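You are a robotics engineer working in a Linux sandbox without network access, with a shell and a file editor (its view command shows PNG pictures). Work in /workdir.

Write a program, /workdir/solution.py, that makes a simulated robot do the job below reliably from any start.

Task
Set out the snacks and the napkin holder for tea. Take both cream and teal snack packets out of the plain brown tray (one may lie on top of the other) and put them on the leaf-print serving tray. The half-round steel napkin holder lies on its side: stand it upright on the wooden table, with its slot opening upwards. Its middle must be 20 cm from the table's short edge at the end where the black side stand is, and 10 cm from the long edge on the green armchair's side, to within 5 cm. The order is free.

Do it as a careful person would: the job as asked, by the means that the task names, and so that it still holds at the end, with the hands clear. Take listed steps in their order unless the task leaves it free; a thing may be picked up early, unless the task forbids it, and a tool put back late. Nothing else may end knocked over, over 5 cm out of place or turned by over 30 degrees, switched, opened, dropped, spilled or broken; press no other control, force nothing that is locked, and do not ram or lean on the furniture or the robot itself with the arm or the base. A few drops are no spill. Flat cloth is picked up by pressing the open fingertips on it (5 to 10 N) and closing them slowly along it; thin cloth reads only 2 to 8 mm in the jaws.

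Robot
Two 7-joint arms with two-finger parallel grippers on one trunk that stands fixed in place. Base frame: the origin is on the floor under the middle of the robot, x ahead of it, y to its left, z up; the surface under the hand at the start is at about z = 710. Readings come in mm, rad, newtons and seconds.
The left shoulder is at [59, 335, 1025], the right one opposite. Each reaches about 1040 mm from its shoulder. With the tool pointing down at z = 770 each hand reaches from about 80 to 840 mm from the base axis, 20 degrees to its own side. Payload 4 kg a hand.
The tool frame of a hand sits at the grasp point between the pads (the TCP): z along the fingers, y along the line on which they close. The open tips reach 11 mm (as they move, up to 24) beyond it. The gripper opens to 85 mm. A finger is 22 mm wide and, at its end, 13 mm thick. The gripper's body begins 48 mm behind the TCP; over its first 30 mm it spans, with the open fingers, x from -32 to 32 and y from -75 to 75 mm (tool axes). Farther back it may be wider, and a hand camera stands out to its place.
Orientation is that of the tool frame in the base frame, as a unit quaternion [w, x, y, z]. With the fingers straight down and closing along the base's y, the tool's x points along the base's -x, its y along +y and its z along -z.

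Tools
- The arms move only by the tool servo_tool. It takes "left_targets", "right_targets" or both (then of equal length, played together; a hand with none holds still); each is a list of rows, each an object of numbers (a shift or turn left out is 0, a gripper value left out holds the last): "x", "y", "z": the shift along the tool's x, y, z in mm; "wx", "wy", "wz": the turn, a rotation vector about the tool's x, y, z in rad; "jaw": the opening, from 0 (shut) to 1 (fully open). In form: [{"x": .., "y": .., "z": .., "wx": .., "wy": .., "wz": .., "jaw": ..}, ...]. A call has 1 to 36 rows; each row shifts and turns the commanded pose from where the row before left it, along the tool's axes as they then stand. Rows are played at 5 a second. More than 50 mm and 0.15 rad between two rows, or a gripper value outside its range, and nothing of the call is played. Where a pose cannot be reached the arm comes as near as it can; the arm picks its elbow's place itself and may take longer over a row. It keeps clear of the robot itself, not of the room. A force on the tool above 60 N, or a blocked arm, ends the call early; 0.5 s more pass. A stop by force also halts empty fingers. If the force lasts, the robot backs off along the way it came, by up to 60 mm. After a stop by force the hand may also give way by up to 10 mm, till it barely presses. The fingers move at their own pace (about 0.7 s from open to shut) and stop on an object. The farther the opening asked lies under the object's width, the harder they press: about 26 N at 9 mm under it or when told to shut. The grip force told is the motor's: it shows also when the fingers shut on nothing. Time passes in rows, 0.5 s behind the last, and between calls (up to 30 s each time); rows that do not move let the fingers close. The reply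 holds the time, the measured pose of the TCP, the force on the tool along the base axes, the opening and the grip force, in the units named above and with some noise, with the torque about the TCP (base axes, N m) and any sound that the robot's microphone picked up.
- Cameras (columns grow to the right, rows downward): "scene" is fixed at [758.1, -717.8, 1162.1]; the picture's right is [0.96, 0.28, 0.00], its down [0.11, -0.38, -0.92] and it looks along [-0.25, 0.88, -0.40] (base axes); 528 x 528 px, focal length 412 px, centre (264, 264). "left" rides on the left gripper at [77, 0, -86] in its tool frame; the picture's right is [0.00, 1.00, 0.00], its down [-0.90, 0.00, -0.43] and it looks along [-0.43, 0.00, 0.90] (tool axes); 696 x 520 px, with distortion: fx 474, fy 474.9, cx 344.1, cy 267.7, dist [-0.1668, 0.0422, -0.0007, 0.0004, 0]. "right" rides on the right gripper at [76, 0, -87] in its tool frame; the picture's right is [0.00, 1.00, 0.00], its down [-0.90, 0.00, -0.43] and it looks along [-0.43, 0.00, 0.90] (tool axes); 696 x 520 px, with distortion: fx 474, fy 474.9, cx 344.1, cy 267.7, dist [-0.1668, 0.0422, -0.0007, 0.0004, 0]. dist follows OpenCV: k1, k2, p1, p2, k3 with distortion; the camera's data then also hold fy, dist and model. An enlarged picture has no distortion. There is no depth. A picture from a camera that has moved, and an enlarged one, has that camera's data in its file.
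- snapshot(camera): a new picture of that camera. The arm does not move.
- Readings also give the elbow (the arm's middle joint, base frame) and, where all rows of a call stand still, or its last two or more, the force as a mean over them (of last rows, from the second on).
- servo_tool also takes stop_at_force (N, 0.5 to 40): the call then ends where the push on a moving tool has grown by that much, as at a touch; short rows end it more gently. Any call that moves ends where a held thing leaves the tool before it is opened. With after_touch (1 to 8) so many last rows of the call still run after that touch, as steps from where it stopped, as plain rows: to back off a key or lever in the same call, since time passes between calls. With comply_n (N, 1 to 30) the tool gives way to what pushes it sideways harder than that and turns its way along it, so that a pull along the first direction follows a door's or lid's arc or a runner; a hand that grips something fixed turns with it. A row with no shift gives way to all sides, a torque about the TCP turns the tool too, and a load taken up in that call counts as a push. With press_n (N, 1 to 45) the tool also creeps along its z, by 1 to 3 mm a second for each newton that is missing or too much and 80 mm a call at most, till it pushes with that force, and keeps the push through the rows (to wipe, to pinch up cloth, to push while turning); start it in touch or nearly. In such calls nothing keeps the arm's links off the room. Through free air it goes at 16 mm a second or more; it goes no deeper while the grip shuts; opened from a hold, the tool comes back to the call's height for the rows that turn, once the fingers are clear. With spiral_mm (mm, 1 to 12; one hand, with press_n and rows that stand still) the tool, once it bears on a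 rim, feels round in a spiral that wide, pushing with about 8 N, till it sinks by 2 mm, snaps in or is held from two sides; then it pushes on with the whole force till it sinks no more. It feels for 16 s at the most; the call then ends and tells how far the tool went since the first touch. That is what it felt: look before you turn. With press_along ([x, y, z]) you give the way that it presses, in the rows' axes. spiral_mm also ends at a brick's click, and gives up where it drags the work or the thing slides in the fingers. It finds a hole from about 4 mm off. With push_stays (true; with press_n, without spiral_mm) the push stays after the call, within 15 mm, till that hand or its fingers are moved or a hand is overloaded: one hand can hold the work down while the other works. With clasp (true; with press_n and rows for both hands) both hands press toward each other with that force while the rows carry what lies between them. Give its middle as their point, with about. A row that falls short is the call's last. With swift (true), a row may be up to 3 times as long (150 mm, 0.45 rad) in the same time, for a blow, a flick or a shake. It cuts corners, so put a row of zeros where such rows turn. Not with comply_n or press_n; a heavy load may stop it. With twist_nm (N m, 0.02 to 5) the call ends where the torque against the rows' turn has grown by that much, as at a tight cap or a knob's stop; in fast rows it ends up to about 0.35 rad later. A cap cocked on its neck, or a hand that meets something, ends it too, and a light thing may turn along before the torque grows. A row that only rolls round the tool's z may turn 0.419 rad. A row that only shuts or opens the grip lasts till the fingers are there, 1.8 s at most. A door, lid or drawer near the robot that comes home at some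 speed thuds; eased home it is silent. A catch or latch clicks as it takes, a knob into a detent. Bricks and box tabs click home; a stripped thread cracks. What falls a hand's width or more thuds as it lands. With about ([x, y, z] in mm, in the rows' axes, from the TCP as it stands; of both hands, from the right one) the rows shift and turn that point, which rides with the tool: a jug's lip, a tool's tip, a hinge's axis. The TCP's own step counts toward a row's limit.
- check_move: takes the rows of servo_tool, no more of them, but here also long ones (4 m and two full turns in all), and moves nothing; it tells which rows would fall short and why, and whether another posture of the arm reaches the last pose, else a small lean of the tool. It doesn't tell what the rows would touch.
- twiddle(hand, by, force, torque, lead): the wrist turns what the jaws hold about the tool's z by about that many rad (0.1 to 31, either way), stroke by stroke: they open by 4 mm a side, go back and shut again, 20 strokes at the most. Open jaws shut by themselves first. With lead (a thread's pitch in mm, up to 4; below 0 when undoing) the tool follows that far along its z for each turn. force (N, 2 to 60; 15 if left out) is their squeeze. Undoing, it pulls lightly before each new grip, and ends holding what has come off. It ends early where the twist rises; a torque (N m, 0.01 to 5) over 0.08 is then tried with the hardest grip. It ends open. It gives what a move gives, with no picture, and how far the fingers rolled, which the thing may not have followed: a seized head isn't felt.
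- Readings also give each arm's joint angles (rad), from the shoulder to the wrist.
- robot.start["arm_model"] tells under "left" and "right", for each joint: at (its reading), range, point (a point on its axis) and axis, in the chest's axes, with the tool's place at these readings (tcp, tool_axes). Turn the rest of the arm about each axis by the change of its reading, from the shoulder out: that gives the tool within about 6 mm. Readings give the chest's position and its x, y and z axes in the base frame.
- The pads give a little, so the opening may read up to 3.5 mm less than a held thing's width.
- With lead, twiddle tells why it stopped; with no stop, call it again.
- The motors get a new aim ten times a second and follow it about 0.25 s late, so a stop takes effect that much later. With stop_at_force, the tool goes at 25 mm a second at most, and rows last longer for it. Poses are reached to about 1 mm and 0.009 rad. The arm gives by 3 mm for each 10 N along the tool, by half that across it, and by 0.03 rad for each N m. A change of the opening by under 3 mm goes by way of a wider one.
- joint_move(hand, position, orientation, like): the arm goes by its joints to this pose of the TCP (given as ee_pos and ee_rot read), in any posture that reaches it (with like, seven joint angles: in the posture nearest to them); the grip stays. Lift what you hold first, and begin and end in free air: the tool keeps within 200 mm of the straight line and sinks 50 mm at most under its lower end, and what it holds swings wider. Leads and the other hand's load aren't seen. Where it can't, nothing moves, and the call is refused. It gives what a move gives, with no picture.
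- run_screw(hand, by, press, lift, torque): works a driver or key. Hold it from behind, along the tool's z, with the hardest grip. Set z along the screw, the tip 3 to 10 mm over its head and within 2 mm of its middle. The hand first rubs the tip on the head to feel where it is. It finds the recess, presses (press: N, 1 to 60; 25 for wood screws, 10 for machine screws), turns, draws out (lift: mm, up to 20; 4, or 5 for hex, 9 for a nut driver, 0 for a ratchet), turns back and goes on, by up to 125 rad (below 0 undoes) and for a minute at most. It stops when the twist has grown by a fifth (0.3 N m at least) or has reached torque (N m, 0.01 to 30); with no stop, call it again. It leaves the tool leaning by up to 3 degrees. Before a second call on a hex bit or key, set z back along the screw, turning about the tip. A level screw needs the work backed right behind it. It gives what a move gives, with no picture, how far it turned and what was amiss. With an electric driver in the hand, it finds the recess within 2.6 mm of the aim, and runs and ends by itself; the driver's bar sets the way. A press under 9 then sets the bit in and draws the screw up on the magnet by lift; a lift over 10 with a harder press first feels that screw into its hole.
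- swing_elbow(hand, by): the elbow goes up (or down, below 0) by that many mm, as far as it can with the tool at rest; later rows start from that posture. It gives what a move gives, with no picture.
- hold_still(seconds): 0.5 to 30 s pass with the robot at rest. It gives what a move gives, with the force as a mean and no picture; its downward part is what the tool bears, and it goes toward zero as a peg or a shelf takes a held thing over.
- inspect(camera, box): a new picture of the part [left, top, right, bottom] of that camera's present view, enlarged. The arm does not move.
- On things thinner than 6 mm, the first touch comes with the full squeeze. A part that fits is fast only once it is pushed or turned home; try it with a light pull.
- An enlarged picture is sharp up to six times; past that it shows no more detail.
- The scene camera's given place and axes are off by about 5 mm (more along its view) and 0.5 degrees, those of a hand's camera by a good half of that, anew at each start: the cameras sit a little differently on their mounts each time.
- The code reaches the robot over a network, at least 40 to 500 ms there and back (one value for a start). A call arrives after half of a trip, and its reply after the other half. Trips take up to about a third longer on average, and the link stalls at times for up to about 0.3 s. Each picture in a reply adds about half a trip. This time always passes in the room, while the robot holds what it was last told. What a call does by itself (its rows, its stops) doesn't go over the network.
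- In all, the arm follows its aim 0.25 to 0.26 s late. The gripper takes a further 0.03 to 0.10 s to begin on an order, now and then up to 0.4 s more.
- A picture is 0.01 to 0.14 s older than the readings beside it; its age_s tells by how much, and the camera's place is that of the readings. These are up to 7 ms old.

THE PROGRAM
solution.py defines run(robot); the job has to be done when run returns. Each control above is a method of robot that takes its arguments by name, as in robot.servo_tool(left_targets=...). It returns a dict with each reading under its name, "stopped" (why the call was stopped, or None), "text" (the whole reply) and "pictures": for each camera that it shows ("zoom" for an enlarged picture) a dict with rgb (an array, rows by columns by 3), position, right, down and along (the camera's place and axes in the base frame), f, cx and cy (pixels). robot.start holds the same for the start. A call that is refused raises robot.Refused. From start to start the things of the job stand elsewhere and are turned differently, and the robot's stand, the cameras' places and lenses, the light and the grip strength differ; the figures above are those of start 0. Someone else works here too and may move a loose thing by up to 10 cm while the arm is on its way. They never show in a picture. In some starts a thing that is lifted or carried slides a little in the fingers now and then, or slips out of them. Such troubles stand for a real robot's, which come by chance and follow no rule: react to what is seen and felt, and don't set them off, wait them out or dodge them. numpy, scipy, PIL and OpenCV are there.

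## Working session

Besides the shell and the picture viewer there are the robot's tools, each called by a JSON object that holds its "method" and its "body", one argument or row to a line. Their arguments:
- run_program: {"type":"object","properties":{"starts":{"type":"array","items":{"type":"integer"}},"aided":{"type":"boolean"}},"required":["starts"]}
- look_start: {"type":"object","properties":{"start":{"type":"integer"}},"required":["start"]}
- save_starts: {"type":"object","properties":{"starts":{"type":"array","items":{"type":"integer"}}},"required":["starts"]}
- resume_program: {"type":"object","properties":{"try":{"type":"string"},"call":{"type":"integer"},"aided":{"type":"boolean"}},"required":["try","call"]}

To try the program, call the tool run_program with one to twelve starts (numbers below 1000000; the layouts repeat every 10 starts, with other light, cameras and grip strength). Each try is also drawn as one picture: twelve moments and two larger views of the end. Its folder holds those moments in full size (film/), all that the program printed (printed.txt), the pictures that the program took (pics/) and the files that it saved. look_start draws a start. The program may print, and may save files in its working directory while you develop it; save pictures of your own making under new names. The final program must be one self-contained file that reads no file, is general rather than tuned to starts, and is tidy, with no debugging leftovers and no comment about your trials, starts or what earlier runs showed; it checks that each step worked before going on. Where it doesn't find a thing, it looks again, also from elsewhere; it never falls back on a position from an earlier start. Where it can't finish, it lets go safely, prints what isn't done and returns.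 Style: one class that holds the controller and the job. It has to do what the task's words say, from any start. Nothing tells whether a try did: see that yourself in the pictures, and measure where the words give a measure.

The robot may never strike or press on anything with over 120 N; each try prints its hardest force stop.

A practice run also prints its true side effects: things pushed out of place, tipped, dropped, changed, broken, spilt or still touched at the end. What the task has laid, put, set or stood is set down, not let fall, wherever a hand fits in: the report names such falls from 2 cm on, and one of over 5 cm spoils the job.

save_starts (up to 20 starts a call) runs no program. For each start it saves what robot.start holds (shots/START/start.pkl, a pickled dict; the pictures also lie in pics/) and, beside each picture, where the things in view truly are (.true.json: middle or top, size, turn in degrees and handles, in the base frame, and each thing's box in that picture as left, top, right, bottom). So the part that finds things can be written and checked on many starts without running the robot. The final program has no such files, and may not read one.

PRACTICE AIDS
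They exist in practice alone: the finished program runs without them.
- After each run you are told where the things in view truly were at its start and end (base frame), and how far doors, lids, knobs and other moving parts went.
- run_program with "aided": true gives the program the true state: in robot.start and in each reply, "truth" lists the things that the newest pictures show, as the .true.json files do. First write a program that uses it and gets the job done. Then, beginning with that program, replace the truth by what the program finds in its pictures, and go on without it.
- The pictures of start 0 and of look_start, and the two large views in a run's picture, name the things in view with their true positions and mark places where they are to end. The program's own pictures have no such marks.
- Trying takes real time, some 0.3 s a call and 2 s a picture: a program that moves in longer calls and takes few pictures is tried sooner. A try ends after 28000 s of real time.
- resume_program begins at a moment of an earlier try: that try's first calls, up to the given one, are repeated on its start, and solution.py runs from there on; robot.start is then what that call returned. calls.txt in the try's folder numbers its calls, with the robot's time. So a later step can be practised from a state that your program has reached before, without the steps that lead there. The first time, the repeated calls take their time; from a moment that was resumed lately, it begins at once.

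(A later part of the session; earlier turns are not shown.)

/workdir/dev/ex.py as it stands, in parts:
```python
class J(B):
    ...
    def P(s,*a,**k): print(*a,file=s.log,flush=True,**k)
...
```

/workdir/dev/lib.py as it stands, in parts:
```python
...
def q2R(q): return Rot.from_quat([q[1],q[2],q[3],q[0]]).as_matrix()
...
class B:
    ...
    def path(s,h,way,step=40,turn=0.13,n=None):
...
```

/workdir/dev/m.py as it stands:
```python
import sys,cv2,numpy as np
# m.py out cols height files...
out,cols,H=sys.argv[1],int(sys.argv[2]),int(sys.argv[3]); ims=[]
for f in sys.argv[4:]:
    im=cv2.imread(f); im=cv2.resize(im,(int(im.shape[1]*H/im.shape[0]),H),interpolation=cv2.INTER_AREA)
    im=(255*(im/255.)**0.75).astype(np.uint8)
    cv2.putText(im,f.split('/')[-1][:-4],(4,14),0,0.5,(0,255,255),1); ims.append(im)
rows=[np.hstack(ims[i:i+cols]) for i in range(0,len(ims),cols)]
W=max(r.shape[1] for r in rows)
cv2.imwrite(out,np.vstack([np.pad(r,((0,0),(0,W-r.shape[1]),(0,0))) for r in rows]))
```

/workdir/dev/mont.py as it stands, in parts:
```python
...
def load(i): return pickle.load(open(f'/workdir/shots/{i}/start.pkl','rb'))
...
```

{"method": "run_program", "body": {
  "starts": [48,49,50,51,52,53,54,55,56,57,58,59],
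  "aided": true
}}

```text
start 48: the program ran to its end; ended at 30 s after 19 calls; force stops 0; side effects: snack packet was let fall 4 cm into its place; picture: runs/012_start48/film.png
truly, at the start (base frame, mm): snack packet middle [611.0, 228.0, 742.0], turned 89.0 degrees; serving tray top [390.0, -161.0, 713.0], turned 88.0 degrees; snack packet middle [611.0, 227.0, 723.0], turned 90.0 degrees; napkin holder middle [571.0, 354.0, 725.0], turned 39.0 degrees; leaf-print serving tray middle [390.0, -161.0, 718.0], turned 88.0 degrees; brown tray middle [672.0, 280.0, 731.0], turned -90.0 degrees; tea cup middle [726.0, 282.0, 743.0], turned 10.0 degrees; tea cup middle [774.0, 255.0, 743.0], turned 80.0 degrees; tea cup middle [770.0, 327.0, 743.0], turned -92.0 degrees
truly, at the end (base frame, mm): snack packet middle [607.0, -28.0, 722.0]; serving tray top [390.0, -161.0, 713.0], turned 88.0 degrees; snack packet middle [603.0, 231.0, 726.0]; napkin holder middle [571.0, 354.0, 725.0], turned 39.0 degrees; brown tray middle [672.0, 280.0, 731.0], turned -90.0 degrees; tea cup middle [726.0, 282.0, 743.0], turned 10.0 degrees; tea cup middle [774.0, 255.0, 743.0], turned 80.0 degrees; tea cup middle [770.0, 327.0, 743.0], turned -92.0 degrees; tea cup middle [816.0, 301.0, 743.0], turned 87.0 degrees; placemat middle [657.0, -475.0, 710.0]; leaf-print serving tray middle [390.0, -161.0, 718.0], turned 88.0 degrees

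start 49: the program ran to its end; ended at 64 s after 32 calls; force stops 0; side effects: snack packet was dropped, not set down; snack packet was let fall 5 cm into its place; picture: runs/012_start49/film.png
truly, at the start (base frame, mm): snack packet middle [611.0, 228.0, 742.0], turned 89.0 degrees; serving tray top [342.0, -347.0, 713.0], turned -78.0 degrees; snack packet middle [611.0, 227.0, 723.0], turned 90.0 degrees; napkin holder middle [571.0, 354.0, 725.0], turned 39.0 degrees; brown tray middle [672.0, 280.0, 731.0], turned -90.0 degrees; tea cup middle [726.0, 282.0, 743.0], turned 10.0 degrees; tea cup middle [774.0, 255.0, 743.0], turned 80.0 degrees; leaf-print serving tray middle [342.0, -347.0, 718.0], turned -78.0 degrees; tea cup middle [770.0, 327.0, 743.0], turned -92.0 degrees; tea cup middle [816.0, 301.0, 743.0], turned 87.0 degrees
truly, at the end (base frame, mm): snack packet middle [599.0, -20.0, 724.0]; serving tray top [342.0, -347.0, 713.0], turned -78.0 degrees; snack packet middle [629.0, -141.0, 722.0]; napkin holder middle [571.0, 354.0, 725.0], turned 39.0 degrees; leaf-print serving tray middle [342.0, -347.0, 718.0], turned -78.0 degrees; placemat middle [657.0, -475.0, 710.0]; tea cup middle [774.0, 255.0, 743.0], turned 80.0 degrees; brown tray middle [672.0, 280.0, 731.0], turned -90.0 degrees; tea cup middle [726.0, 282.0, 743.0], turned 10.0 degrees

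start 50: the program ran to its end; ended at 73 s after 37 calls; force stops 0; side effects: none; picture: runs/012_start50/film.png
truly, at the start (base frame, mm): snack packet middle [661.0, 178.0, 742.0], turned 89.0 degrees; serving tray top [436.0, -147.0, 713.0], turned -179.0 degrees; snack packet middle [661.0, 177.0, 723.0], turned 90.0 degrees; napkin holder middle [621.0, 304.0, 725.0], turned 39.0 degrees; leaf-print serving tray middle [436.0, -147.0, 718.0], turned -179.0 degrees; brown tray middle [722.0, 231.0, 731.0], turned -90.0 degrees; tea cup middle [776.0, 233.0, 743.0], turned 10.0 degrees; tea cup middle [820.0, 278.0, 743.0], turned -92.0 degrees; tea cup middle [824.0, 205.0, 743.0], turned 80.0 degrees
truly, at the end (base frame, mm): snack packet middle [619.0, -19.0, 724.0]; serving tray top [401.0, -149.0, 713.0], turned -179.0 degrees; snack packet middle [616.0, -144.0, 724.0]; napkin holder middle [621.0, 304.0, 725.0], turned 39.0 degrees; leaf-print serving tray middle [401.0, -149.0, 718.0], turned -179.0 degrees; brown tray middle [722.0, 230.0, 731.0], turned -90.0 degrees; tea cup middle [824.0, 205.0, 743.0], turned 80.0 degrees; tea cup middle [776.0, 233.0, 743.0], turned 10.0 degrees; placemat middle [708.0, -525.0, 710.0]

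start 51: the program ran to its end; ended at 70 s after 37 calls; force stops 0; side effects: none; picture: runs/012_start51/film.png
truly, at the start (base frame, mm): snack packet middle [611.0, 178.0, 742.0], turned 89.0 degrees; serving tray top [326.0, -312.0, 713.0], turned -80.0 degrees; snack packet middle [611.0, 177.0, 723.0], turned 90.0 degrees; napkin holder middle [571.0, 304.0, 725.0], turned 39.0 degrees; brown tray middle [672.0, 230.0, 731.0], turned -90.0 degrees; tea cup middle [726.0, 232.0, 743.0], turned 10.0 degrees; leaf-print serving tray middle [326.0, -312.0, 718.0], turned -80.0 degrees; tea cup middle [774.0, 205.0, 743.0], turned 80.0 degrees; tea cup middle [770.0, 277.0, 743.0], turned -92.0 degrees; tea cup middle [816.0, 251.0, 743.0], turned 87.0 degrees
truly, at the end (base frame, mm): snack packet middle [616.0, -22.0, 721.0]; serving tray top [326.0, -312.0, 713.0], turned -80.0 degrees; snack packet middle [616.0, -140.0, 719.0]; napkin holder middle [571.0, 304.0, 725.0], turned 39.0 degrees; table top [701.0, -720.0, 710.0], turned -90.0 degrees; leaf-print serving tray middle [326.0, -312.0, 718.0], turned -80.0 degrees; placemat middle [657.0, -525.0, 710.0]; tea cup middle [774.0, 205.0, 743.0], turned 80.0 degrees; brown tray middle [672.0, 230.0, 731.0], turned -90.0 degrees; tea cup middle [726.0, 232.0, 743.0], turned 10.0 degrees; tea cup middle [815.0, 251.0, 743.0], turned 87.0 degrees

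start 52: the program ran to its end; ended at 79 s after 37 calls; force stops 0; side effects: none; picture: runs/012_start52/film.png
truly, at the start (base frame, mm): snack packet middle [611.0, 228.0, 742.0], turned 89.0 degrees; serving tray top [380.0, -209.0, 713.0], turned 82.0 degrees; snack packet middle [611.0, 227.0, 723.0], turned 90.0 degrees; napkin holder middle [571.0, 354.0, 725.0], turned 39.0 degrees; leaf-print serving tray middle [380.0, -209.0, 718.0], turned 82.0 degrees; brown tray middle [672.0, 280.0, 731.0], turned -90.0 degrees; tea cup middle [726.0, 282.0, 743.0], turned 10.0 degrees; tea cup middle [774.0, 255.0, 743.0], turned 80.0 degrees; tea cup middle [770.0, 327.0, 743.0], turned -92.0 degrees
truly, at the end (base frame, mm): snack packet middle [615.0, -18.0, 721.0]; serving tray top [380.0, -209.0, 713.0], turned 82.0 degrees; snack packet middle [621.0, -144.0, 720.0]; napkin holder middle [571.0, 354.0, 725.0], turned 39.0 degrees; leaf-print serving tray middle [380.0, -209.0, 718.0], turned 82.0 degrees; placemat middle [657.0, -475.0, 710.0]; tea cup middle [774.0, 255.0, 743.0], turned 80.0 degrees; brown tray middle [672.0, 280.0, 731.0], turned -90.0 degrees; tea cup middle [726.0, 282.0, 743.0], turned 10.0 degrees

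start 53: the program ran to its end; ended at 84 s after 37 calls; force stops 0; side effects: none; picture: runs/012_start53/film.png
truly, at the start (base frame, mm): snack packet middle [661.0, 178.0, 742.0], turned 89.0 degrees; serving tray top [544.0, -134.0, 713.0], turned -177.0 degrees; snack packet middle [661.0, 177.0, 723.0], turned 90.0 degrees; napkin holder middle [621.0, 304.0, 725.0], turned 39.0 degrees; leaf-print serving tray middle [544.0, -134.0, 718.0], turned -177.0 degrees; brown tray middle [722.0, 230.0, 731.0], turned -90.0 degrees; tea cup middle [776.0, 232.0, 743.0], turned 10.0 degrees; tea cup middle [824.0, 205.0, 743.0], turned 80.0 degrees; tea cup middle [820.0, 277.0, 743.0], turned -92.0 degrees
truly, at the end (base frame, mm): snack packet middle [627.0, -19.0, 731.0]; serving tray top [544.0, -136.0, 713.0], turned -178.0 degrees; snack packet middle [615.0, -142.0, 724.0]; napkin holder middle [621.0, 304.0, 725.0], turned 39.0 degrees; leaf-print serving tray middle [544.0, -136.0, 718.0], turned -178.0 degrees; brown tray middle [722.0, 230.0, 731.0], turned -90.0 degrees; tea cup middle [824.0, 205.0, 743.0], turned 80.0 degrees; tea cup middle [776.0, 232.0, 743.0], turned 10.0 degrees; placemat middle [707.0, -525.0, 710.0]

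start 54: the program ran to its end; ended at 78 s after 37 calls; force stops 0; side effects: none; picture: runs/012_start54/film.png
truly, at the start (base frame, mm): snack packet middle [661.0, 178.0, 742.0], turned 89.0 degrees; serving tray top [399.0, -288.0, 713.0], turned -75.0 degrees; snack packet middle [661.0, 177.0, 723.0], turned 90.0 degrees; napkin holder middle [621.0, 304.0, 725.0], turned 39.0 degrees; leaf-print serving tray middle [399.0, -288.0, 718.0], turned -75.0 degrees; brown tray middle [722.0, 230.0, 731.0], turned -90.0 degrees; tea cup middle [776.0, 232.0, 743.0], turned 10.0 degrees; tea cup middle [824.0, 205.0, 743.0], turned 80.0 degrees; placemat middle [707.0, -525.0, 710.0]; tea cup middle [820.0, 277.0, 743.0], turned -92.0 degrees; tea cup middle [866.0, 251.0, 743.0], turned 87.0 degrees
truly, at the end (base frame, mm): snack packet middle [605.0, -19.0, 719.0]; serving tray top [399.0, -288.0, 713.0], turned -75.0 degrees; snack packet middle [622.0, -141.0, 719.0]; napkin holder middle [621.0, 304.0, 725.0], turned 39.0 degrees; leaf-print serving tray middle [399.0, -288.0, 718.0], turned -75.0 degrees; brown tray middle [722.0, 230.0, 731.0], turned -90.0 degrees; tea cup middle [824.0, 205.0, 743.0], turned 80.0 degrees; tea cup middle [776.0, 232.0, 743.0], turned 10.0 degrees; placemat middle [707.0, -525.0, 710.0]

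start 55: the program ran to its end; ended at 84 s after 37 calls; force stops 0; side effects: none; picture: runs/012_start55/film.png
truly, at the start (base frame, mm): snack packet middle [611.0, 178.0, 742.0], turned 89.0 degrees; serving tray top [315.0, -451.0, 713.0], turned -90.0 degrees; snack packet middle [611.0, 177.0, 723.0], turned 90.0 degrees; napkin holder middle [571.0, 304.0, 725.0], turned 39.0 degrees; brown tray middle [672.0, 230.0, 731.0], turned -90.0 degrees; tea cup middle [726.0, 232.0, 743.0], turned 10.0 degrees; tea cup middle [774.0, 205.0, 743.0], turned 80.0 degrees; tea cup middle [770.0, 277.0, 743.0], turned -92.0 degrees; tea cup middle [816.0, 251.0, 743.0], turned 87.0 degrees; leaf-print serving tray middle [315.0, -451.0, 718.0], turned -90.0 degrees
truly, at the end (base frame, mm): snack packet middle [602.0, -19.0, 719.0]; serving tray top [315.0, -451.0, 713.0], turned -90.0 degrees; snack packet middle [616.0, -139.0, 719.0]; napkin holder middle [571.0, 304.0, 725.0], turned 39.0 degrees; leaf-print serving tray middle [315.0, -451.0, 718.0], turned -90.0 degrees; placemat middle [657.0, -525.0, 710.0]; tea cup middle [774.0, 205.0, 743.0], turned 80.0 degrees; brown tray middle [672.0, 230.0, 731.0], turned -90.0 degrees; tea cup middle [726.0, 232.0, 743.0], turned 10.0 degrees; tea cup middle [816.0, 251.0, 743.0], turned 87.0 degrees

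start 56: the program ran to its end; ended at 58 s after 31 calls; force stops 0; side effects: none; picture: runs/012_start56/film.png
truly, at the start (base frame, mm): snack packet middle [661.0, 228.0, 742.0], turned 89.0 degrees; serving tray top [366.0, -337.0, 713.0], turned -96.0 degrees; snack packet middle [661.0, 227.0, 723.0], turned 90.0 degrees; napkin holder middle [621.0, 354.0, 725.0], turned 39.0 degrees; leaf-print serving tray middle [366.0, -337.0, 718.0], turned -96.0 degrees; brown tray middle [722.0, 280.0, 731.0], turned -90.0 degrees; tea cup middle [776.0, 282.0, 743.0], turned 10.0 degrees; tea cup middle [824.0, 255.0, 743.0], turned 80.0 degrees; placemat middle [707.0, -475.0, 710.0]
truly, at the end (base frame, mm): snack packet middle [619.0, -29.0, 722.0]; serving tray top [366.0, -337.0, 713.0], turned -96.0 degrees; snack packet middle [631.0, 11.0, 736.0]; napkin holder middle [621.0, 354.0, 725.0], turned 39.0 degrees; brown tray middle [722.0, 280.0, 731.0], turned -90.0 degrees; tea cup middle [776.0, 282.0, 743.0], turned 10.0 degrees; tea cup middle [824.0, 255.0, 743.0], turned 80.0 degrees; leaf-print serving tray middle [366.0, -337.0, 718.0], turned -96.0 degrees; tea cup middle [865.0, 301.0, 743.0], turned 87.0 degrees; tea cup middle [820.0, 327.0, 743.0], turned -92.0 degrees; placemat middle [707.0, -475.0, 710.0]

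start 57: the program ran to its end; ended at 33 s after 19 calls; force stops 0; side effects: none; picture: runs/012_start57/film.png
truly, at the start (base frame, mm): snack packet middle [661.0, 178.0, 742.0], turned 89.0 degrees; serving tray top [437.0, -159.0, 713.0], turned 89.0 degrees; snack packet middle [661.0, 177.0, 723.0], turned 90.0 degrees; napkin holder middle [621.0, 304.0, 725.0], turned 39.0 degrees; leaf-print serving tray middle [437.0, -159.0, 718.0], turned 89.0 degrees; brown tray middle [722.0, 231.0, 731.0], turned -90.0 degrees; tea cup middle [776.0, 233.0, 743.0], turned 10.0 degrees; tea cup middle [824.0, 205.0, 743.0], turned 80.0 degrees; tea cup middle [820.0, 278.0, 743.0], turned -92.0 degrees
truly, at the end (base frame, mm): snack packet middle [641.0, 133.0, 739.0]; serving tray top [437.0, -159.0, 713.0], turned 89.0 degrees; snack packet middle [662.0, 173.0, 721.0]; napkin holder middle [621.0, 304.0, 725.0], turned 39.0 degrees; brown tray middle [722.0, 230.0, 731.0], turned -90.0 degrees; tea cup middle [776.0, 232.0, 743.0], turned 10.0 degrees; tea cup middle [824.0, 205.0, 743.0], turned 80.0 degrees; tea cup middle [820.0, 278.0, 743.0], turned -92.0 degrees; tea cup middle [865.0, 251.0, 743.0], turned 87.0 degrees; leaf-print serving tray middle [437.0, -159.0, 718.0], turned 89.0 degrees; placemat middle [708.0, -525.0, 710.0]

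start 58: the program ran to its end; ended at 81 s after 37 calls; force stops 0; side effects: none; picture: runs/012_start58/film.png
truly, at the start (base frame, mm): snack packet middle [611.0, 228.0, 742.0], turned 89.0 degrees; serving tray top [390.0, -161.0, 713.0], turned 88.0 degrees; snack packet middle [611.0, 227.0, 723.0], turned 90.0 degrees; napkin holder middle [571.0, 354.0, 725.0], turned 39.0 degrees; leaf-print serving tray middle [390.0, -161.0, 718.0], turned 88.0 degrees; brown tray middle [672.0, 280.0, 731.0], turned -90.0 degrees; tea cup middle [726.0, 282.0, 743.0], turned 10.0 degrees; tea cup middle [774.0, 255.0, 743.0], turned 80.0 degrees; tea cup middle [770.0, 327.0, 743.0], turned -92.0 degrees; placemat middle [657.0, -475.0, 710.0]; tea cup middle [816.0, 301.0, 743.0], turned 87.0 degrees
truly, at the end (base frame, mm): snack packet middle [620.0, -20.0, 720.0]; serving tray top [390.0, -161.0, 713.0], turned 88.0 degrees; snack packet middle [621.0, -137.0, 720.0]; napkin holder middle [571.0, 354.0, 725.0], turned 39.0 degrees; leaf-print serving tray middle [390.0, -161.0, 718.0], turned 88.0 degrees; placemat middle [657.0, -475.0, 710.0]; tea cup middle [774.0, 255.0, 743.0], turned 80.0 degrees; brown tray middle [672.0, 280.0, 731.0], turned -90.0 degrees; tea cup middle [726.0, 282.0, 743.0], turned 10.0 degrees

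start 59: the program ran to its end; ended at 43 s after 21 calls; force stops 0; side effects: snack packet was let fall 2 cm into its place; picture: runs/012_start59/film.png
truly, at the start (base frame, mm): snack packet middle [611.0, 228.0, 742.0], turned 89.0 degrees; serving tray top [342.0, -347.0, 713.0], turned -78.0 degrees; snack packet middle [611.0, 227.0, 723.0], turned 90.0 degrees; napkin holder middle [571.0, 354.0, 725.0], turned 39.0 degrees; brown tray middle [672.0, 280.0, 731.0], turned -90.0 degrees; leaf-print serving tray middle [342.0, -347.0, 718.0], turned -78.0 degrees; tea cup middle [726.0, 282.0, 743.0], turned 10.0 degrees; tea cup middle [774.0, 255.0, 743.0], turned 80.0 degrees; tea cup middle [770.0, 327.0, 743.0], turned -92.0 degrees; placemat middle [657.0, -475.0, 710.0]; tea cup middle [816.0, 301.0, 743.0], turned 87.0 degrees
truly, at the end (base frame, mm): snack packet middle [613.0, 165.0, 745.0]; serving tray top [342.0, -347.0, 713.0], turned -78.0 degrees; snack packet middle [612.0, 229.0, 722.0]; napkin holder middle [571.0, 354.0, 725.0], turned 39.0 degrees; brown tray middle [672.0, 280.0, 731.0], turned -90.0 degrees; tea cup middle [726.0, 282.0, 743.0], turned 10.0 degrees; tea cup middle [774.0, 255.0, 743.0], turned 80.0 degrees; tea cup middle [770.0, 327.0, 743.0], turned -92.0 degrees; tea cup middle [816.0, 301.0, 743.0], turned 87.0 degrees; leaf-print serving tray middle [342.0, -347.0, 718.0], turned -78.0 degrees; placemat middle [657.0, -475.0, 710.0]
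```

```bash
cd /workdir; cat runs/012_*/log.txt | sed 's/array//g; s/ Fz/ /g'
```

```text
VAR 48 (90, 85, 0, 22)
  [611. 228. 742.] down 1.3 M0.02 o85 g0.1 | pinch 2.0 M0.02 o22 g2.2 | lift -1.5 M0.04 o21 g0.3 | [775, 722] 16.0
     [STOP left] 0.0 SLIP 18.9 [([606., -28., 723.]), ([611., 227., 722.])]
  [611. 227. 722.] down 1.8 M0.02 o85 g0.0 | pinch 2.0 M0.03 o22 g0.6 | [STOP left] lift 1.8 M0.02 o22 g0.0 | [722, 726] 30.0
VAR 49 (90, 85, 0, 15)
  [611. 228. 742.] down 0.3 M0.05 o85 g0.2 | pinch 1.1 M0.03 o14 g3.5 | lift -0.3 M0.02 o14 g3.6 | [789, 722] 15.0
     1.4 0.9 1.0 [STOP left] 0.1 SLIP 28.1 [([599., -20., 726.]), ([611., 227., 722.])]
  [611. 227. 722.] down 1.4 M0.01 o85 g0.4 | pinch -0.2 M0.03 o14 g3.2 | lift -1.2 M0.03 o14 g2.3 | [724, 788] 38.1
     1.9 1.4 2.2 1.9 [724, 787] carry -0.6 M0.04 o14 g1.8 | low 0.5 M0.03 o14 g1.8 | open 0.2 M0.05 o59 g0.1 | up 0.5 M0.02 o59 g0.1 | [[9, -1, 722]] ok
VAR 50 (90, 85, 0, 9)
  [661. 178. 742.] down 1.9 M0.02 o85 g0.2 | pinch 1.1 M0.03 o9 g4.5 | lift -1.3 M0.02 o9 g4.1 | [790, 721] 16.2
     2.3 2.0 1.9 1.5 [785, 721] carry -1.0 M0.03 o8 g1.2 | low 3.6 M0.07 o8 g1.9 | open -0.1 M0.03 o60 g0.1 | up -0.2 M0.03 o60 g0.1 | [[-1, 2, 725]] ok
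  [661. 177. 721.] down 0.7 M0.01 o85 g0.8 | pinch 0.9 M0.02 o10 g5.4 | lift 0.4 M0.02 o8 g3.5 | [724, 787] 49.2
     2.8 3.2 2.8 3.0 [724, 788] carry -0.9 M0.04 o8 g3.1 | low 6.7 M0.05 o8 g2.9 | open 0.8 M0.01 o60 g0.2 | up -0.1 M0.04 o60 g0.1 | [[-4, -4, 724]] ok
VAR 51 (90, 85, 4, 22)
  [611. 178. 742.] down 1.3 M0.03 o85 g0.2 | pinch 1.2 M0.03 o21 g3.2 | lift -1.9 M0.05 o21 g1.7 | [785, 722] 15.1
     1.3 1.5 0.3 0.4 [783, 722] carry -0.5 M0.01 o21 g0.2 | low 0.7 M0.03 o21 g1.2 | open 0.4 M0.04 o60 g0.2 | up -0.1 M0.06 o60 g0.0 | [[-4, -2, 721]] ok
  [611. 177. 722.] down 2.9 M0.02 o85 g1.5 | pinch 2.9 M0.04 o21 g1.8 | lift 0.3 M0.04 o21 g1.4 | [721, 787] 44.5
     0.4 0.6 0.1 0.9 [721, 788] carry -0.9 M0.03 o21 g0.8 | low 0.3 M0.04 o21 g1.2 | open -0.5 M0.01 o61 g0.0 | up -0.5 M0.03 o61 g0.1 | [[-4, 0, 719]] ok
VAR 52 (90, 85, 4, 15)
  [611. 228. 742.] down 1.7 M0.05 o85 g0.1 | pinch 0.9 M0.01 o17 g0.0 | lift -0.5 M0.08 o13 g1.7 | [787, 721] 17.4
     1.1 2.0 1.8 1.3 [789, 721] carry -1.0 M0.04 o13 g1.5 | low 1.2 M0.03 o13 g1.1 | open -0.5 M0.03 o60 g0.0 | up 0.0 M0.01 o60 g0.0 | [[-5, 2, 721]] ok
  [611. 227. 721.] down 2.5 M0.06 o85 g0.6 | pinch 2.8 M0.08 o13 g3.8 | lift -1.4 M0.06 o13 g2.0 | [721, 784] 52.5
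     1.7 1.5 2.3 1.6 [721, 789] carry -0.2 M0.04 o13 g2.1 | low -0.1 M0.02 o13 g2.3 | open 0.0 M0.04 o60 g0.2 | up -0.4 M0.03 o60 g0.0 | [[1, -4, 720]] ok
VAR 53 (90, 85, 4, 9)
  [661. 178. 742.] down 1.3 M0.03 o85 g0.4 | pinch 0.6 M0.05 o10 g5.6 | lift -1.2 M0.01 o10 g4.0 | [786, 722] 19.2
     3.8 3.5 2.8 2.9 [787, 722] carry 0.1 M0.05 o10 g3.1 | low 9.7 M0.11 o10 g2.7 | open 1.9 M0.02 o61 g0.1 | up 0.1 M0.03 o61 g0.2 | [[6, -1, 731]] ok
  [661. 177. 722.] down 2.4 M0.04 o85 g0.1 | pinch 4.2 M0.04 o11 g5.1 | lift -0.5 M0.05 o10 g3.3 | [731, 786] 56.3
     3.7 4.0 2.8 3.5 [730, 786] carry -0.7 M0.04 o10 g3.2 | low 0.9 M0.03 o10 g3.4 | open 0.7 M0.03 o60 g0.1 | up -0.2 M0.03 o60 g0.1 | [[-5, -2, 724]] ok
VAR 54 (90, 85, 8, 22)
  [661. 178. 742.] down 2.1 M0.03 o85 g0.0 | pinch 1.8 M0.04 o22 g3.1 | lift -0.1 M0.04 o21 g0.8 | [790, 723] 16.2
     1.2 1.0 1.0 1.5 [792, 723] carry -1.0 M0.05 o20 g0.5 | low -0.2 M0.04 o21 g1.0 | open -0.1 M0.03 o60 g0.1 | up -0.8 M0.04 o60 g0.1 | [[-15, 1, 719]] ok
  [657. 177. 723.] down 2.9 M0.04 o86 g0.5 | pinch 4.2 M0.06 o21 g3.8 | lift -0.4 M0.01 o20 g1.7 | [719, 783] 53.3
     1.2 0.9 1.1 1.3 [719, 786] carry -0.8 M0.04 o20 g0.9 | low -0.2 M0.04 o20 g1.3 | open 0.0 M0.02 o61 g0.1 | up 0.3 M0.07 o61 g0.0 | [[2, -1, 719]] ok
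VAR 55 (90, 85, 8, 15)
  [611. 178. 742.] down 2.3 M0.03 o85 g0.1 | pinch 2.3 M0.01 o16 g4.4 | lift 0.4 M0.01 o15 g2.1 | [790, 723] 17.1
     1.7 2.3 1.5 2.1 [788, 723] carry 0.1 M0.04 o15 g1.9 | low -0.3 M0.02 o15 g1.7 | open -0.4 M0.03 o60 g0.0 | up 0.9 M0.06 o60 g0.0 | [[-18, 1, 719]] ok
  [612. 177. 723.] down 2.8 M0.06 o85 g0.1 | pinch 6.8 M0.05 o16 g2.7 | lift -0.1 M0.03 o15 g1.3 | [719, 780] 56.0
     1.5 1.9 1.6 1.4 [719, 783] carry -0.3 M0.01 o15 g1.5 | low -0.6 M0.04 o15 g1.6 | open 0.9 M0.04 o60 g0.1 | up 0.2 M0.01 o60 g0.0 | [[-4, 1, 719]] ok
VAR 56 (90, 85, 8, 9)
  [661. 228. 742.] down 1.4 M0.08 o85 g0.1 | pinch 2.0 M0.04 o11 g6.7 | lift -0.8 M0.03 o10 g4.3 | [788, 723] 15.4
     3.5 3.4 3.8 4.0 [789, 723] carry 0.2 M0.04 o10 g3.4 | low 1.0 M0.01 o10 g3.6 | open -0.3 M0.02 o60 g0.1 | up -0.5 M0.05 o60 g0.1 | [[-1, -2, 723]] ok
  [662. 227. 723.] down 1.8 M0.03 o85 g0.0 | pinch 5.9 M0.04 o10 g9.1 | lift -0.5 M0.02 o6 g10.9 | [723, 777] 48.2
     10.2 9.0 [STOP left] 0.1 SLIP 57.9 [([619., -29., 722.]), ([631.,  11., 736.])]
VAR 57 (180, 64, 4, 15)
  [661. 178. 742.] down 1.8 M0.04 o64 g0.3 | pinch 1.8 M0.03 o13 g3.1 | lift -0.7 M0.03 o13 g1.5 | [785, 722] 21.2
     [STOP left] 0.1 SLIP 23.0 [([645., 135., 743.]), ([662., 174., 722.])]
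  [645. 135. 742.] down 2.4 M0.04 o64 g0.1 | pinch 1.3 M0.02 o12 g1.9 | lift -0.5 M0.02 o14 g0.0 | [739, 721] 32.6
VAR 58 (180, 64, 4, 9)
  [611. 228. 742.] down 2.2 M0.08 o64 g0.2 | pinch 1.4 M0.02 o9 g6.0 | lift -0.6 M0.05 o9 g5.3 | [787, 722] 20.3
     3.0 1.9 2.0 1.3 [784, 722] carry -0.8 M0.04 o8 g1.5 | low 1.8 M0.04 o8 g1.2 | open 0.2 M0.02 o60 g0.0 | up -0.6 M0.04 o60 g0.1 | [[0, 0, 720]] ok
  [612. 220. 722.] down 2.9 M0.01 o64 g0.0 | pinch 2.9 M0.02 o8 g6.3 | lift -0.9 M0.05 o8 g4.8 | [720, 785] 54.4
     5.0 4.4 4.4 4.9 [720, 783] carry -0.1 M0.04 o8 g5.0 | low 1.2 M0.03 o8 g4.8 | open 0.2 M0.03 o60 g0.1 | up -0.5 M0.02 o60 g0.0 | [[1, 3, 720]] ok
VAR 59 (135, 80, 4, 14)
  [611. 228. 742.] down 2.3 M0.01 o80 g0.3 | pinch 1.9 M0.05 o13 g4.7 | [STOP left] lift -0.5 M0.05 o14 g0.0 | [743, 722] 20.0
  [618. 227. 743.] down 0.1 M0.01 o80 g0.0 | pinch 0.3 M0.02 o14 g0.8 | lift -0.1 M0.06 o14 g0.4 | [789, 722] 32.6
     0.2 0.0 [STOP left] 0.0 SLIP 42.6 [([613., 164., 745.]), ([612., 229., 722.])]
```

```bash
cd /workdir; R=runs/012_start; python dev/m.py dev/v.png 4 280 ${R}5[1-8]/x03_held.png ${R}52/x*put.png ${R}55/x*put.png  ${R}53/x*put.png ${R}56/x*put.png ${R}56/x*slip.png
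```

```text
(no output)
```

View /workdir/dev/v.png

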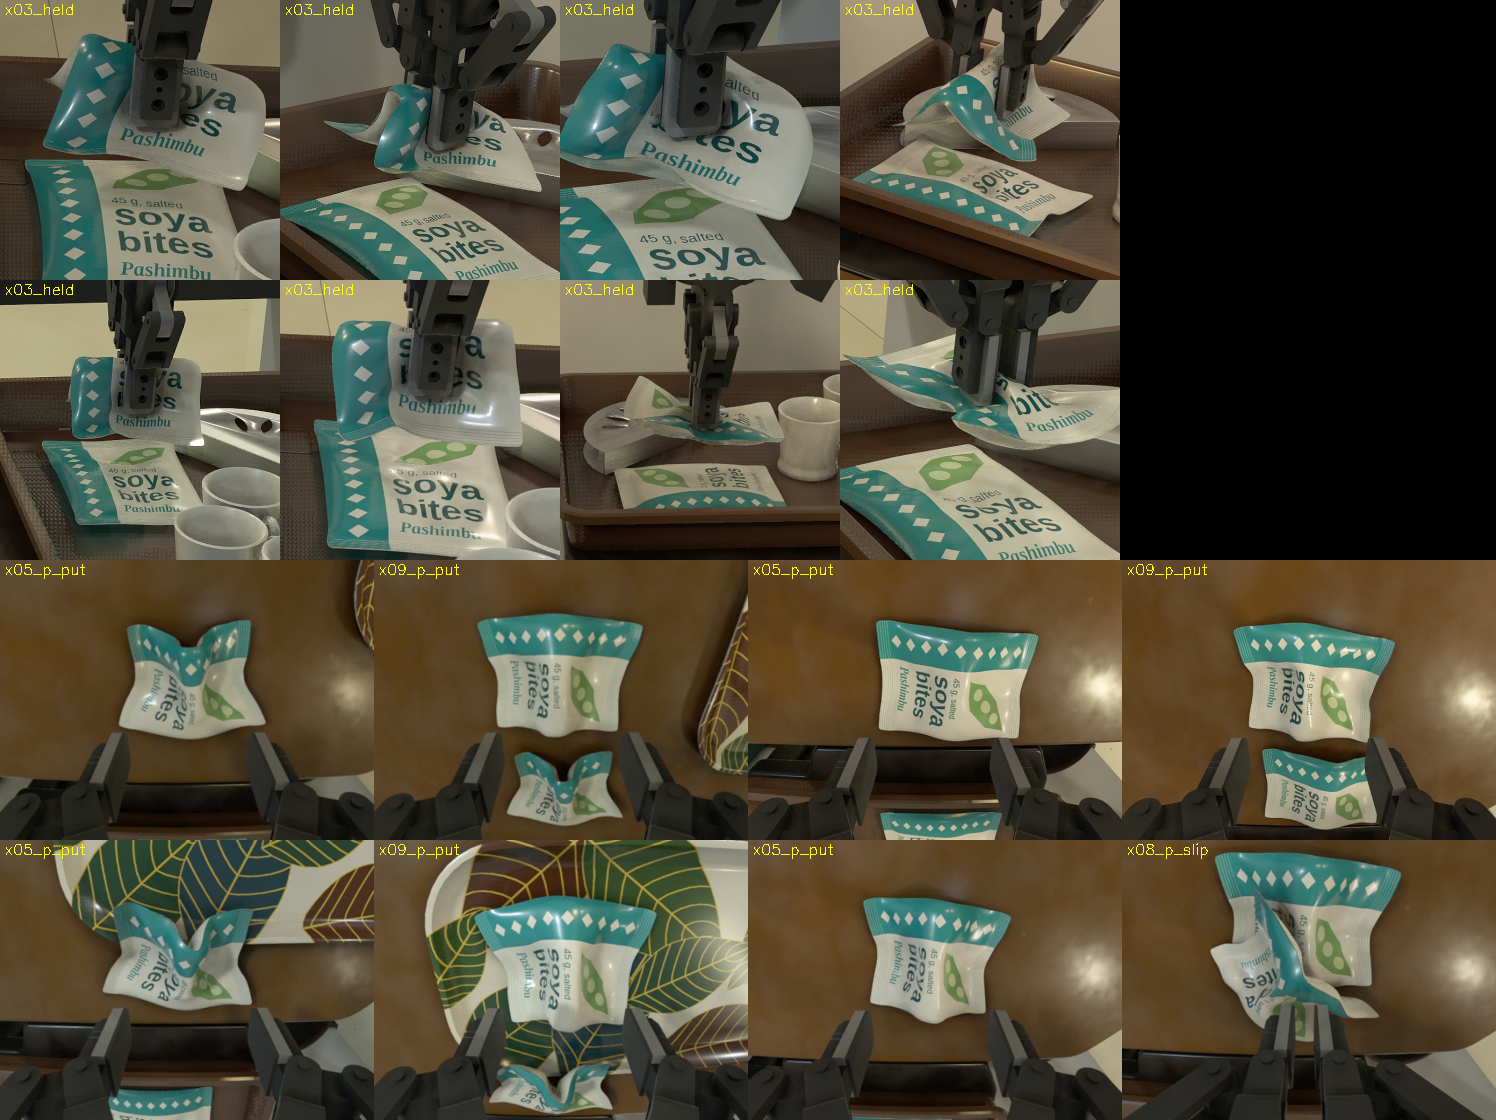

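```bash
cd /workdir; ls runs/009_start16/*.png | xargs -n1 basename | tr '\n' ' '; python dev/m.py dev/v.png 4 280 runs/009_start*/x0[123]_[pct]*.png runs/009_start16/*h_near.png runs/009_start16/*h_stood.png runs/009_start16/*h_corner.png runs/009_start14/*h_stood.png runs/009_start14/*h_corner.png
```

```text
film.png x01_p_survey.png x02_corner.png x03_tray.png x04_h_near.png x05_h_near.png x06_h_held.png x07_h_held.png x08_h_hand.png x09_h_held.png x10_h_held.png x11_h_stood.png x12_h_corner.png x13_watch.png x14_p_near1.png x15_p_near2.png x16_p_held.png x17_watch.png x18_watch.png x19_p_watch.png x20_p_look.png x21_p_near1.png x22_p_near2.png x23_p_held.png x24_watch.png x25_watch.png x26_p_watch.png x27_p_look.png x28_p_tray.png 
```

View /workdir/dev/v.png

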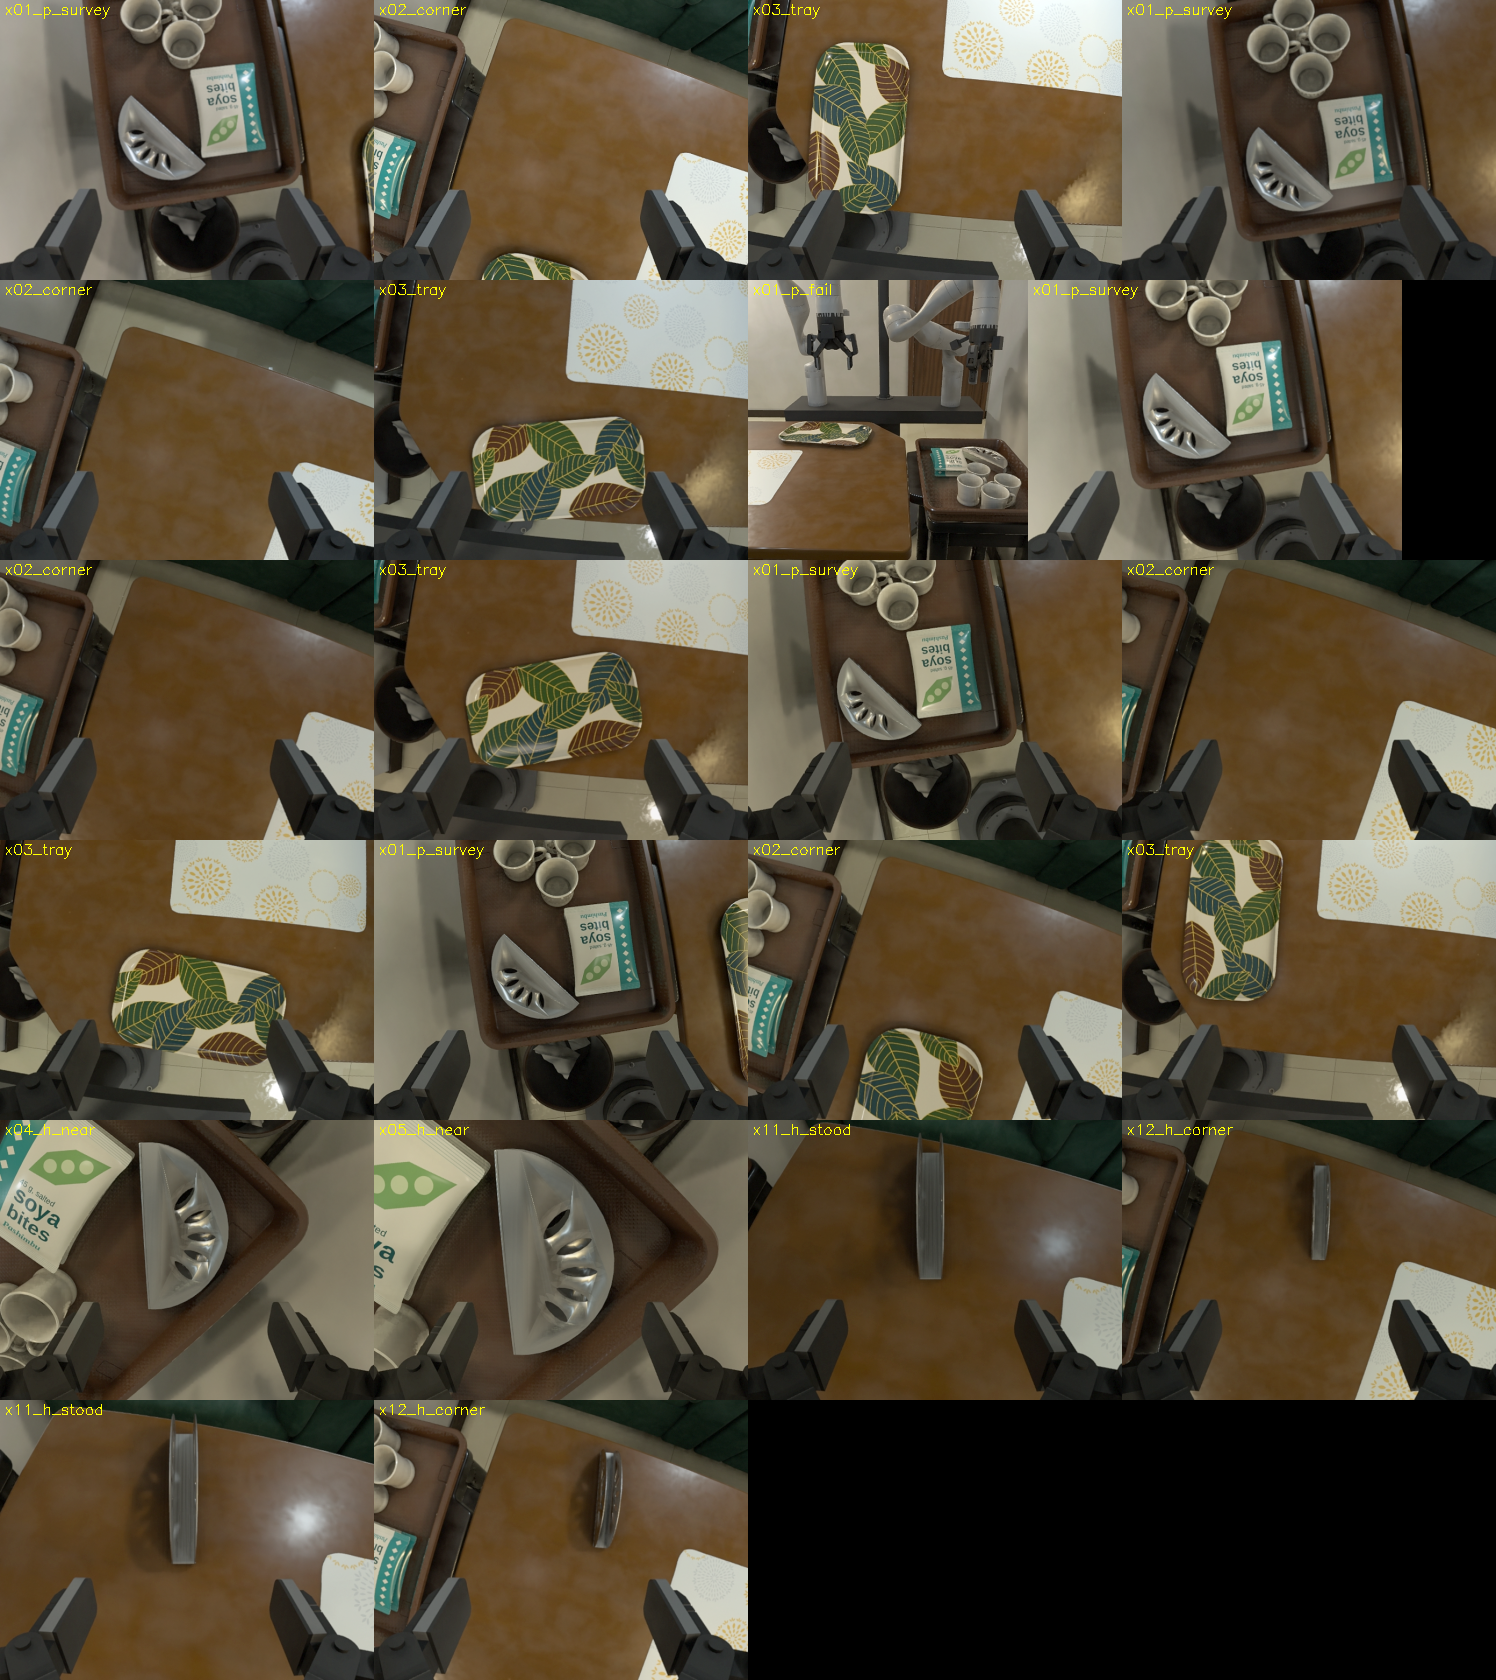

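```bash
cd /workdir; ls runs/009_start16/pics | head -8; cat runs/009_start16/pics/$(ls runs/009_start16/pics | grep json | sed -n 4p); echo; python - <<'EOF'
import pickle,numpy as np
p=pickle.load(open('runs/009_start16/x01_p_survey.pkl','rb'))
print({k:(v if k not in('rgb','truth') else '..') for k,v in p.items()})
print(p['truth'][:3])
S=pickle.load(open('shots/0/start.pkl','rb')); print(S['arm_model']['left']['range'],S['arm_model']['right']['range']); print(S.keys())
for s in range(0,20,3):
    S=pickle.load(open(f'shots/{s}/start.pkl','rb')); P=S['pictures']['left']
    import sys; sys.path.insert(0,'dev'); from lib import *
    R=q2R(S['left_ee_rot']); print(s,P['rgb'].shape,round(P['f']),round(P['cx']),round(P['cy']),R.T@(np.array(P['position'])-S['left_ee_pos']),(R.T@P['along']).round(3).tolist(),P.get('dist'),S['chest position'])
EOF
```

```text
000_left.json
000_left.png
000_right.json
000_right.png
000_scene.json
000_scene.png
003_left.json
003_left.png
{"position": [619.3, 250.7, 1130.0], "right": [-0.1522, -0.9883, -0.001], "down": [-0.9883, 0.1522, 0.0102], "along": [-0.0099, 0.0025, -1.0], "f": 474.0, "cx": 344.1, "cy": 267.7, "fy": 474.9, "dist": [-0.1668, 0.0422, -0.0007, 0.0004, 0], "model": "radial", "age_s": 0.095}
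{'position': array([ 619.3,  250.7, 1130. ]), 'right': array([-0.1522, -0.9883, -0.001 ]), 'down': array([-0.9883,  0.1522,  0.0102]), 'along': array([-0.0099,  0.0025, -1.    ]), 'f': 474.0, 'cx': 344.1, 'cy': 267.7, 'fy': 474.9, 'dist': array([-0.1668,  0.0422, -0.0007,  0.0004,  0.    ]), 'model': 'radial', 'age_s': 0.095, 'rgb': '..', 'truth': '..', 'tcp': (array([ 587.1,  255.9, 1018.8]), array([[ 8.96663412e-01, -1.50936457e-01,  4.16188553e-01],
       [-1.37185162e-01, -9.88543252e-01, -6.29481538e-02],
       [ 4.20921557e-01, -6.51587545e-04, -9.07096808e-01]])), 'op': None}
[{'name': 'snack packet', 'centre': [661.0, 228.0, 742.0], 'size': [100.0, 135.0, 19.0], 'yaw': 89.0, 'tilt': 0, 'foot_top_z': [733.0, 752.0]}, {'name': 'serving tray', 'top': [366.0, -337.0, 713.0], 'size': [295.0, 155.0], 'yaw': -96.0}, {'name': 'snack packet', 'centre': [661.0, 227.0, 723.0], 'size': [100.0, 135.0, 19.0], 'yaw': 90.0, 'tilt': 0, 'foot_top_z': [714.0, 733.0]}]
[[-3.05433, 3.05433], [-2.19911, 2.19911], [-3.05433, 3.05433], [0.03491, 2.53073], [-3.05433, 3.05433], [-2.04204, 2.04204], [-3.05433, 3.05433]] [[-3.05433, 3.05433], [-2.19911, 2.19911], [-3.05433, 3.05433], [0.03491, 2.53073], [-3.05433, 3.05433], [-2.04204, 2.04204], [-3.05433, 3.05433]]
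dict_keys(['stopped', 'text', 't', 'left_ee_pos', 'left_ee_rot', 'left_force', 'left_moment', 'left_opening', 'left_grasp_force', 'left_joint angles', 'left_elbow', 'right_ee_pos', 'right_ee_rot', 'right_force', 'right_moment', 'right_opening', 'right_grasp_force', 'right_joint angles', 'right_elbow', 'chest position', 'chest axes', 'pictures', 'arm_model'])
0 (520, 696, 3) 474 344 268 [ 76.3  -0.1 -86.7] [-0.43, 0.001, 0.903] [-0.2  0.  -0.   0.   0. ] [0.1, -0.1, 1024.8]
3 (520, 696, 3) 474 344 268 [ 76.1  -0.5 -86.8] [-0.431, 0.001, 0.902] [-0.2  0.  -0.   0.   0. ] [-0.0, -0.1, 1024.7]
6 (520, 696, 3) 474 344 268 [ 76.4  -0.2 -86.7] [-0.43, -0.0, 0.903] [-0.2  0.  -0.   0.   0. ] [-0.1, -0.1, 1025.0]
9 (520, 696, 3) 474 344 268 [ 76.5   0.1 -87. ] [-0.43, -0.001, 0.903] [-0.2  0.  -0.   0.   0. ] [-0.1, 0.0, 1024.9]
12 (520, 696, 3) 474 344 268 [ 75.9  -0.3 -87. ] [-0.429, 0.0, 0.903] [-0.2  0.  -0.   0.   0. ] [-0.0, 0.2, 1024.7]
15 (520, 696, 3) 474 344 268 [ 76.2  -0.4 -87. ] [-0.429, -0.0, 0.903] [-0.2  0.  -0.   0.   0. ] [0.1, 0.1, 1024.9]
18 (520, 696, 3) 474 344 268 [ 76.7   0.2 -86.8] [-0.431, -0.0, 0.902] [-0.2  0.  -0.   0.   0. ] [-0.2, -0.1, 1024.8]
```

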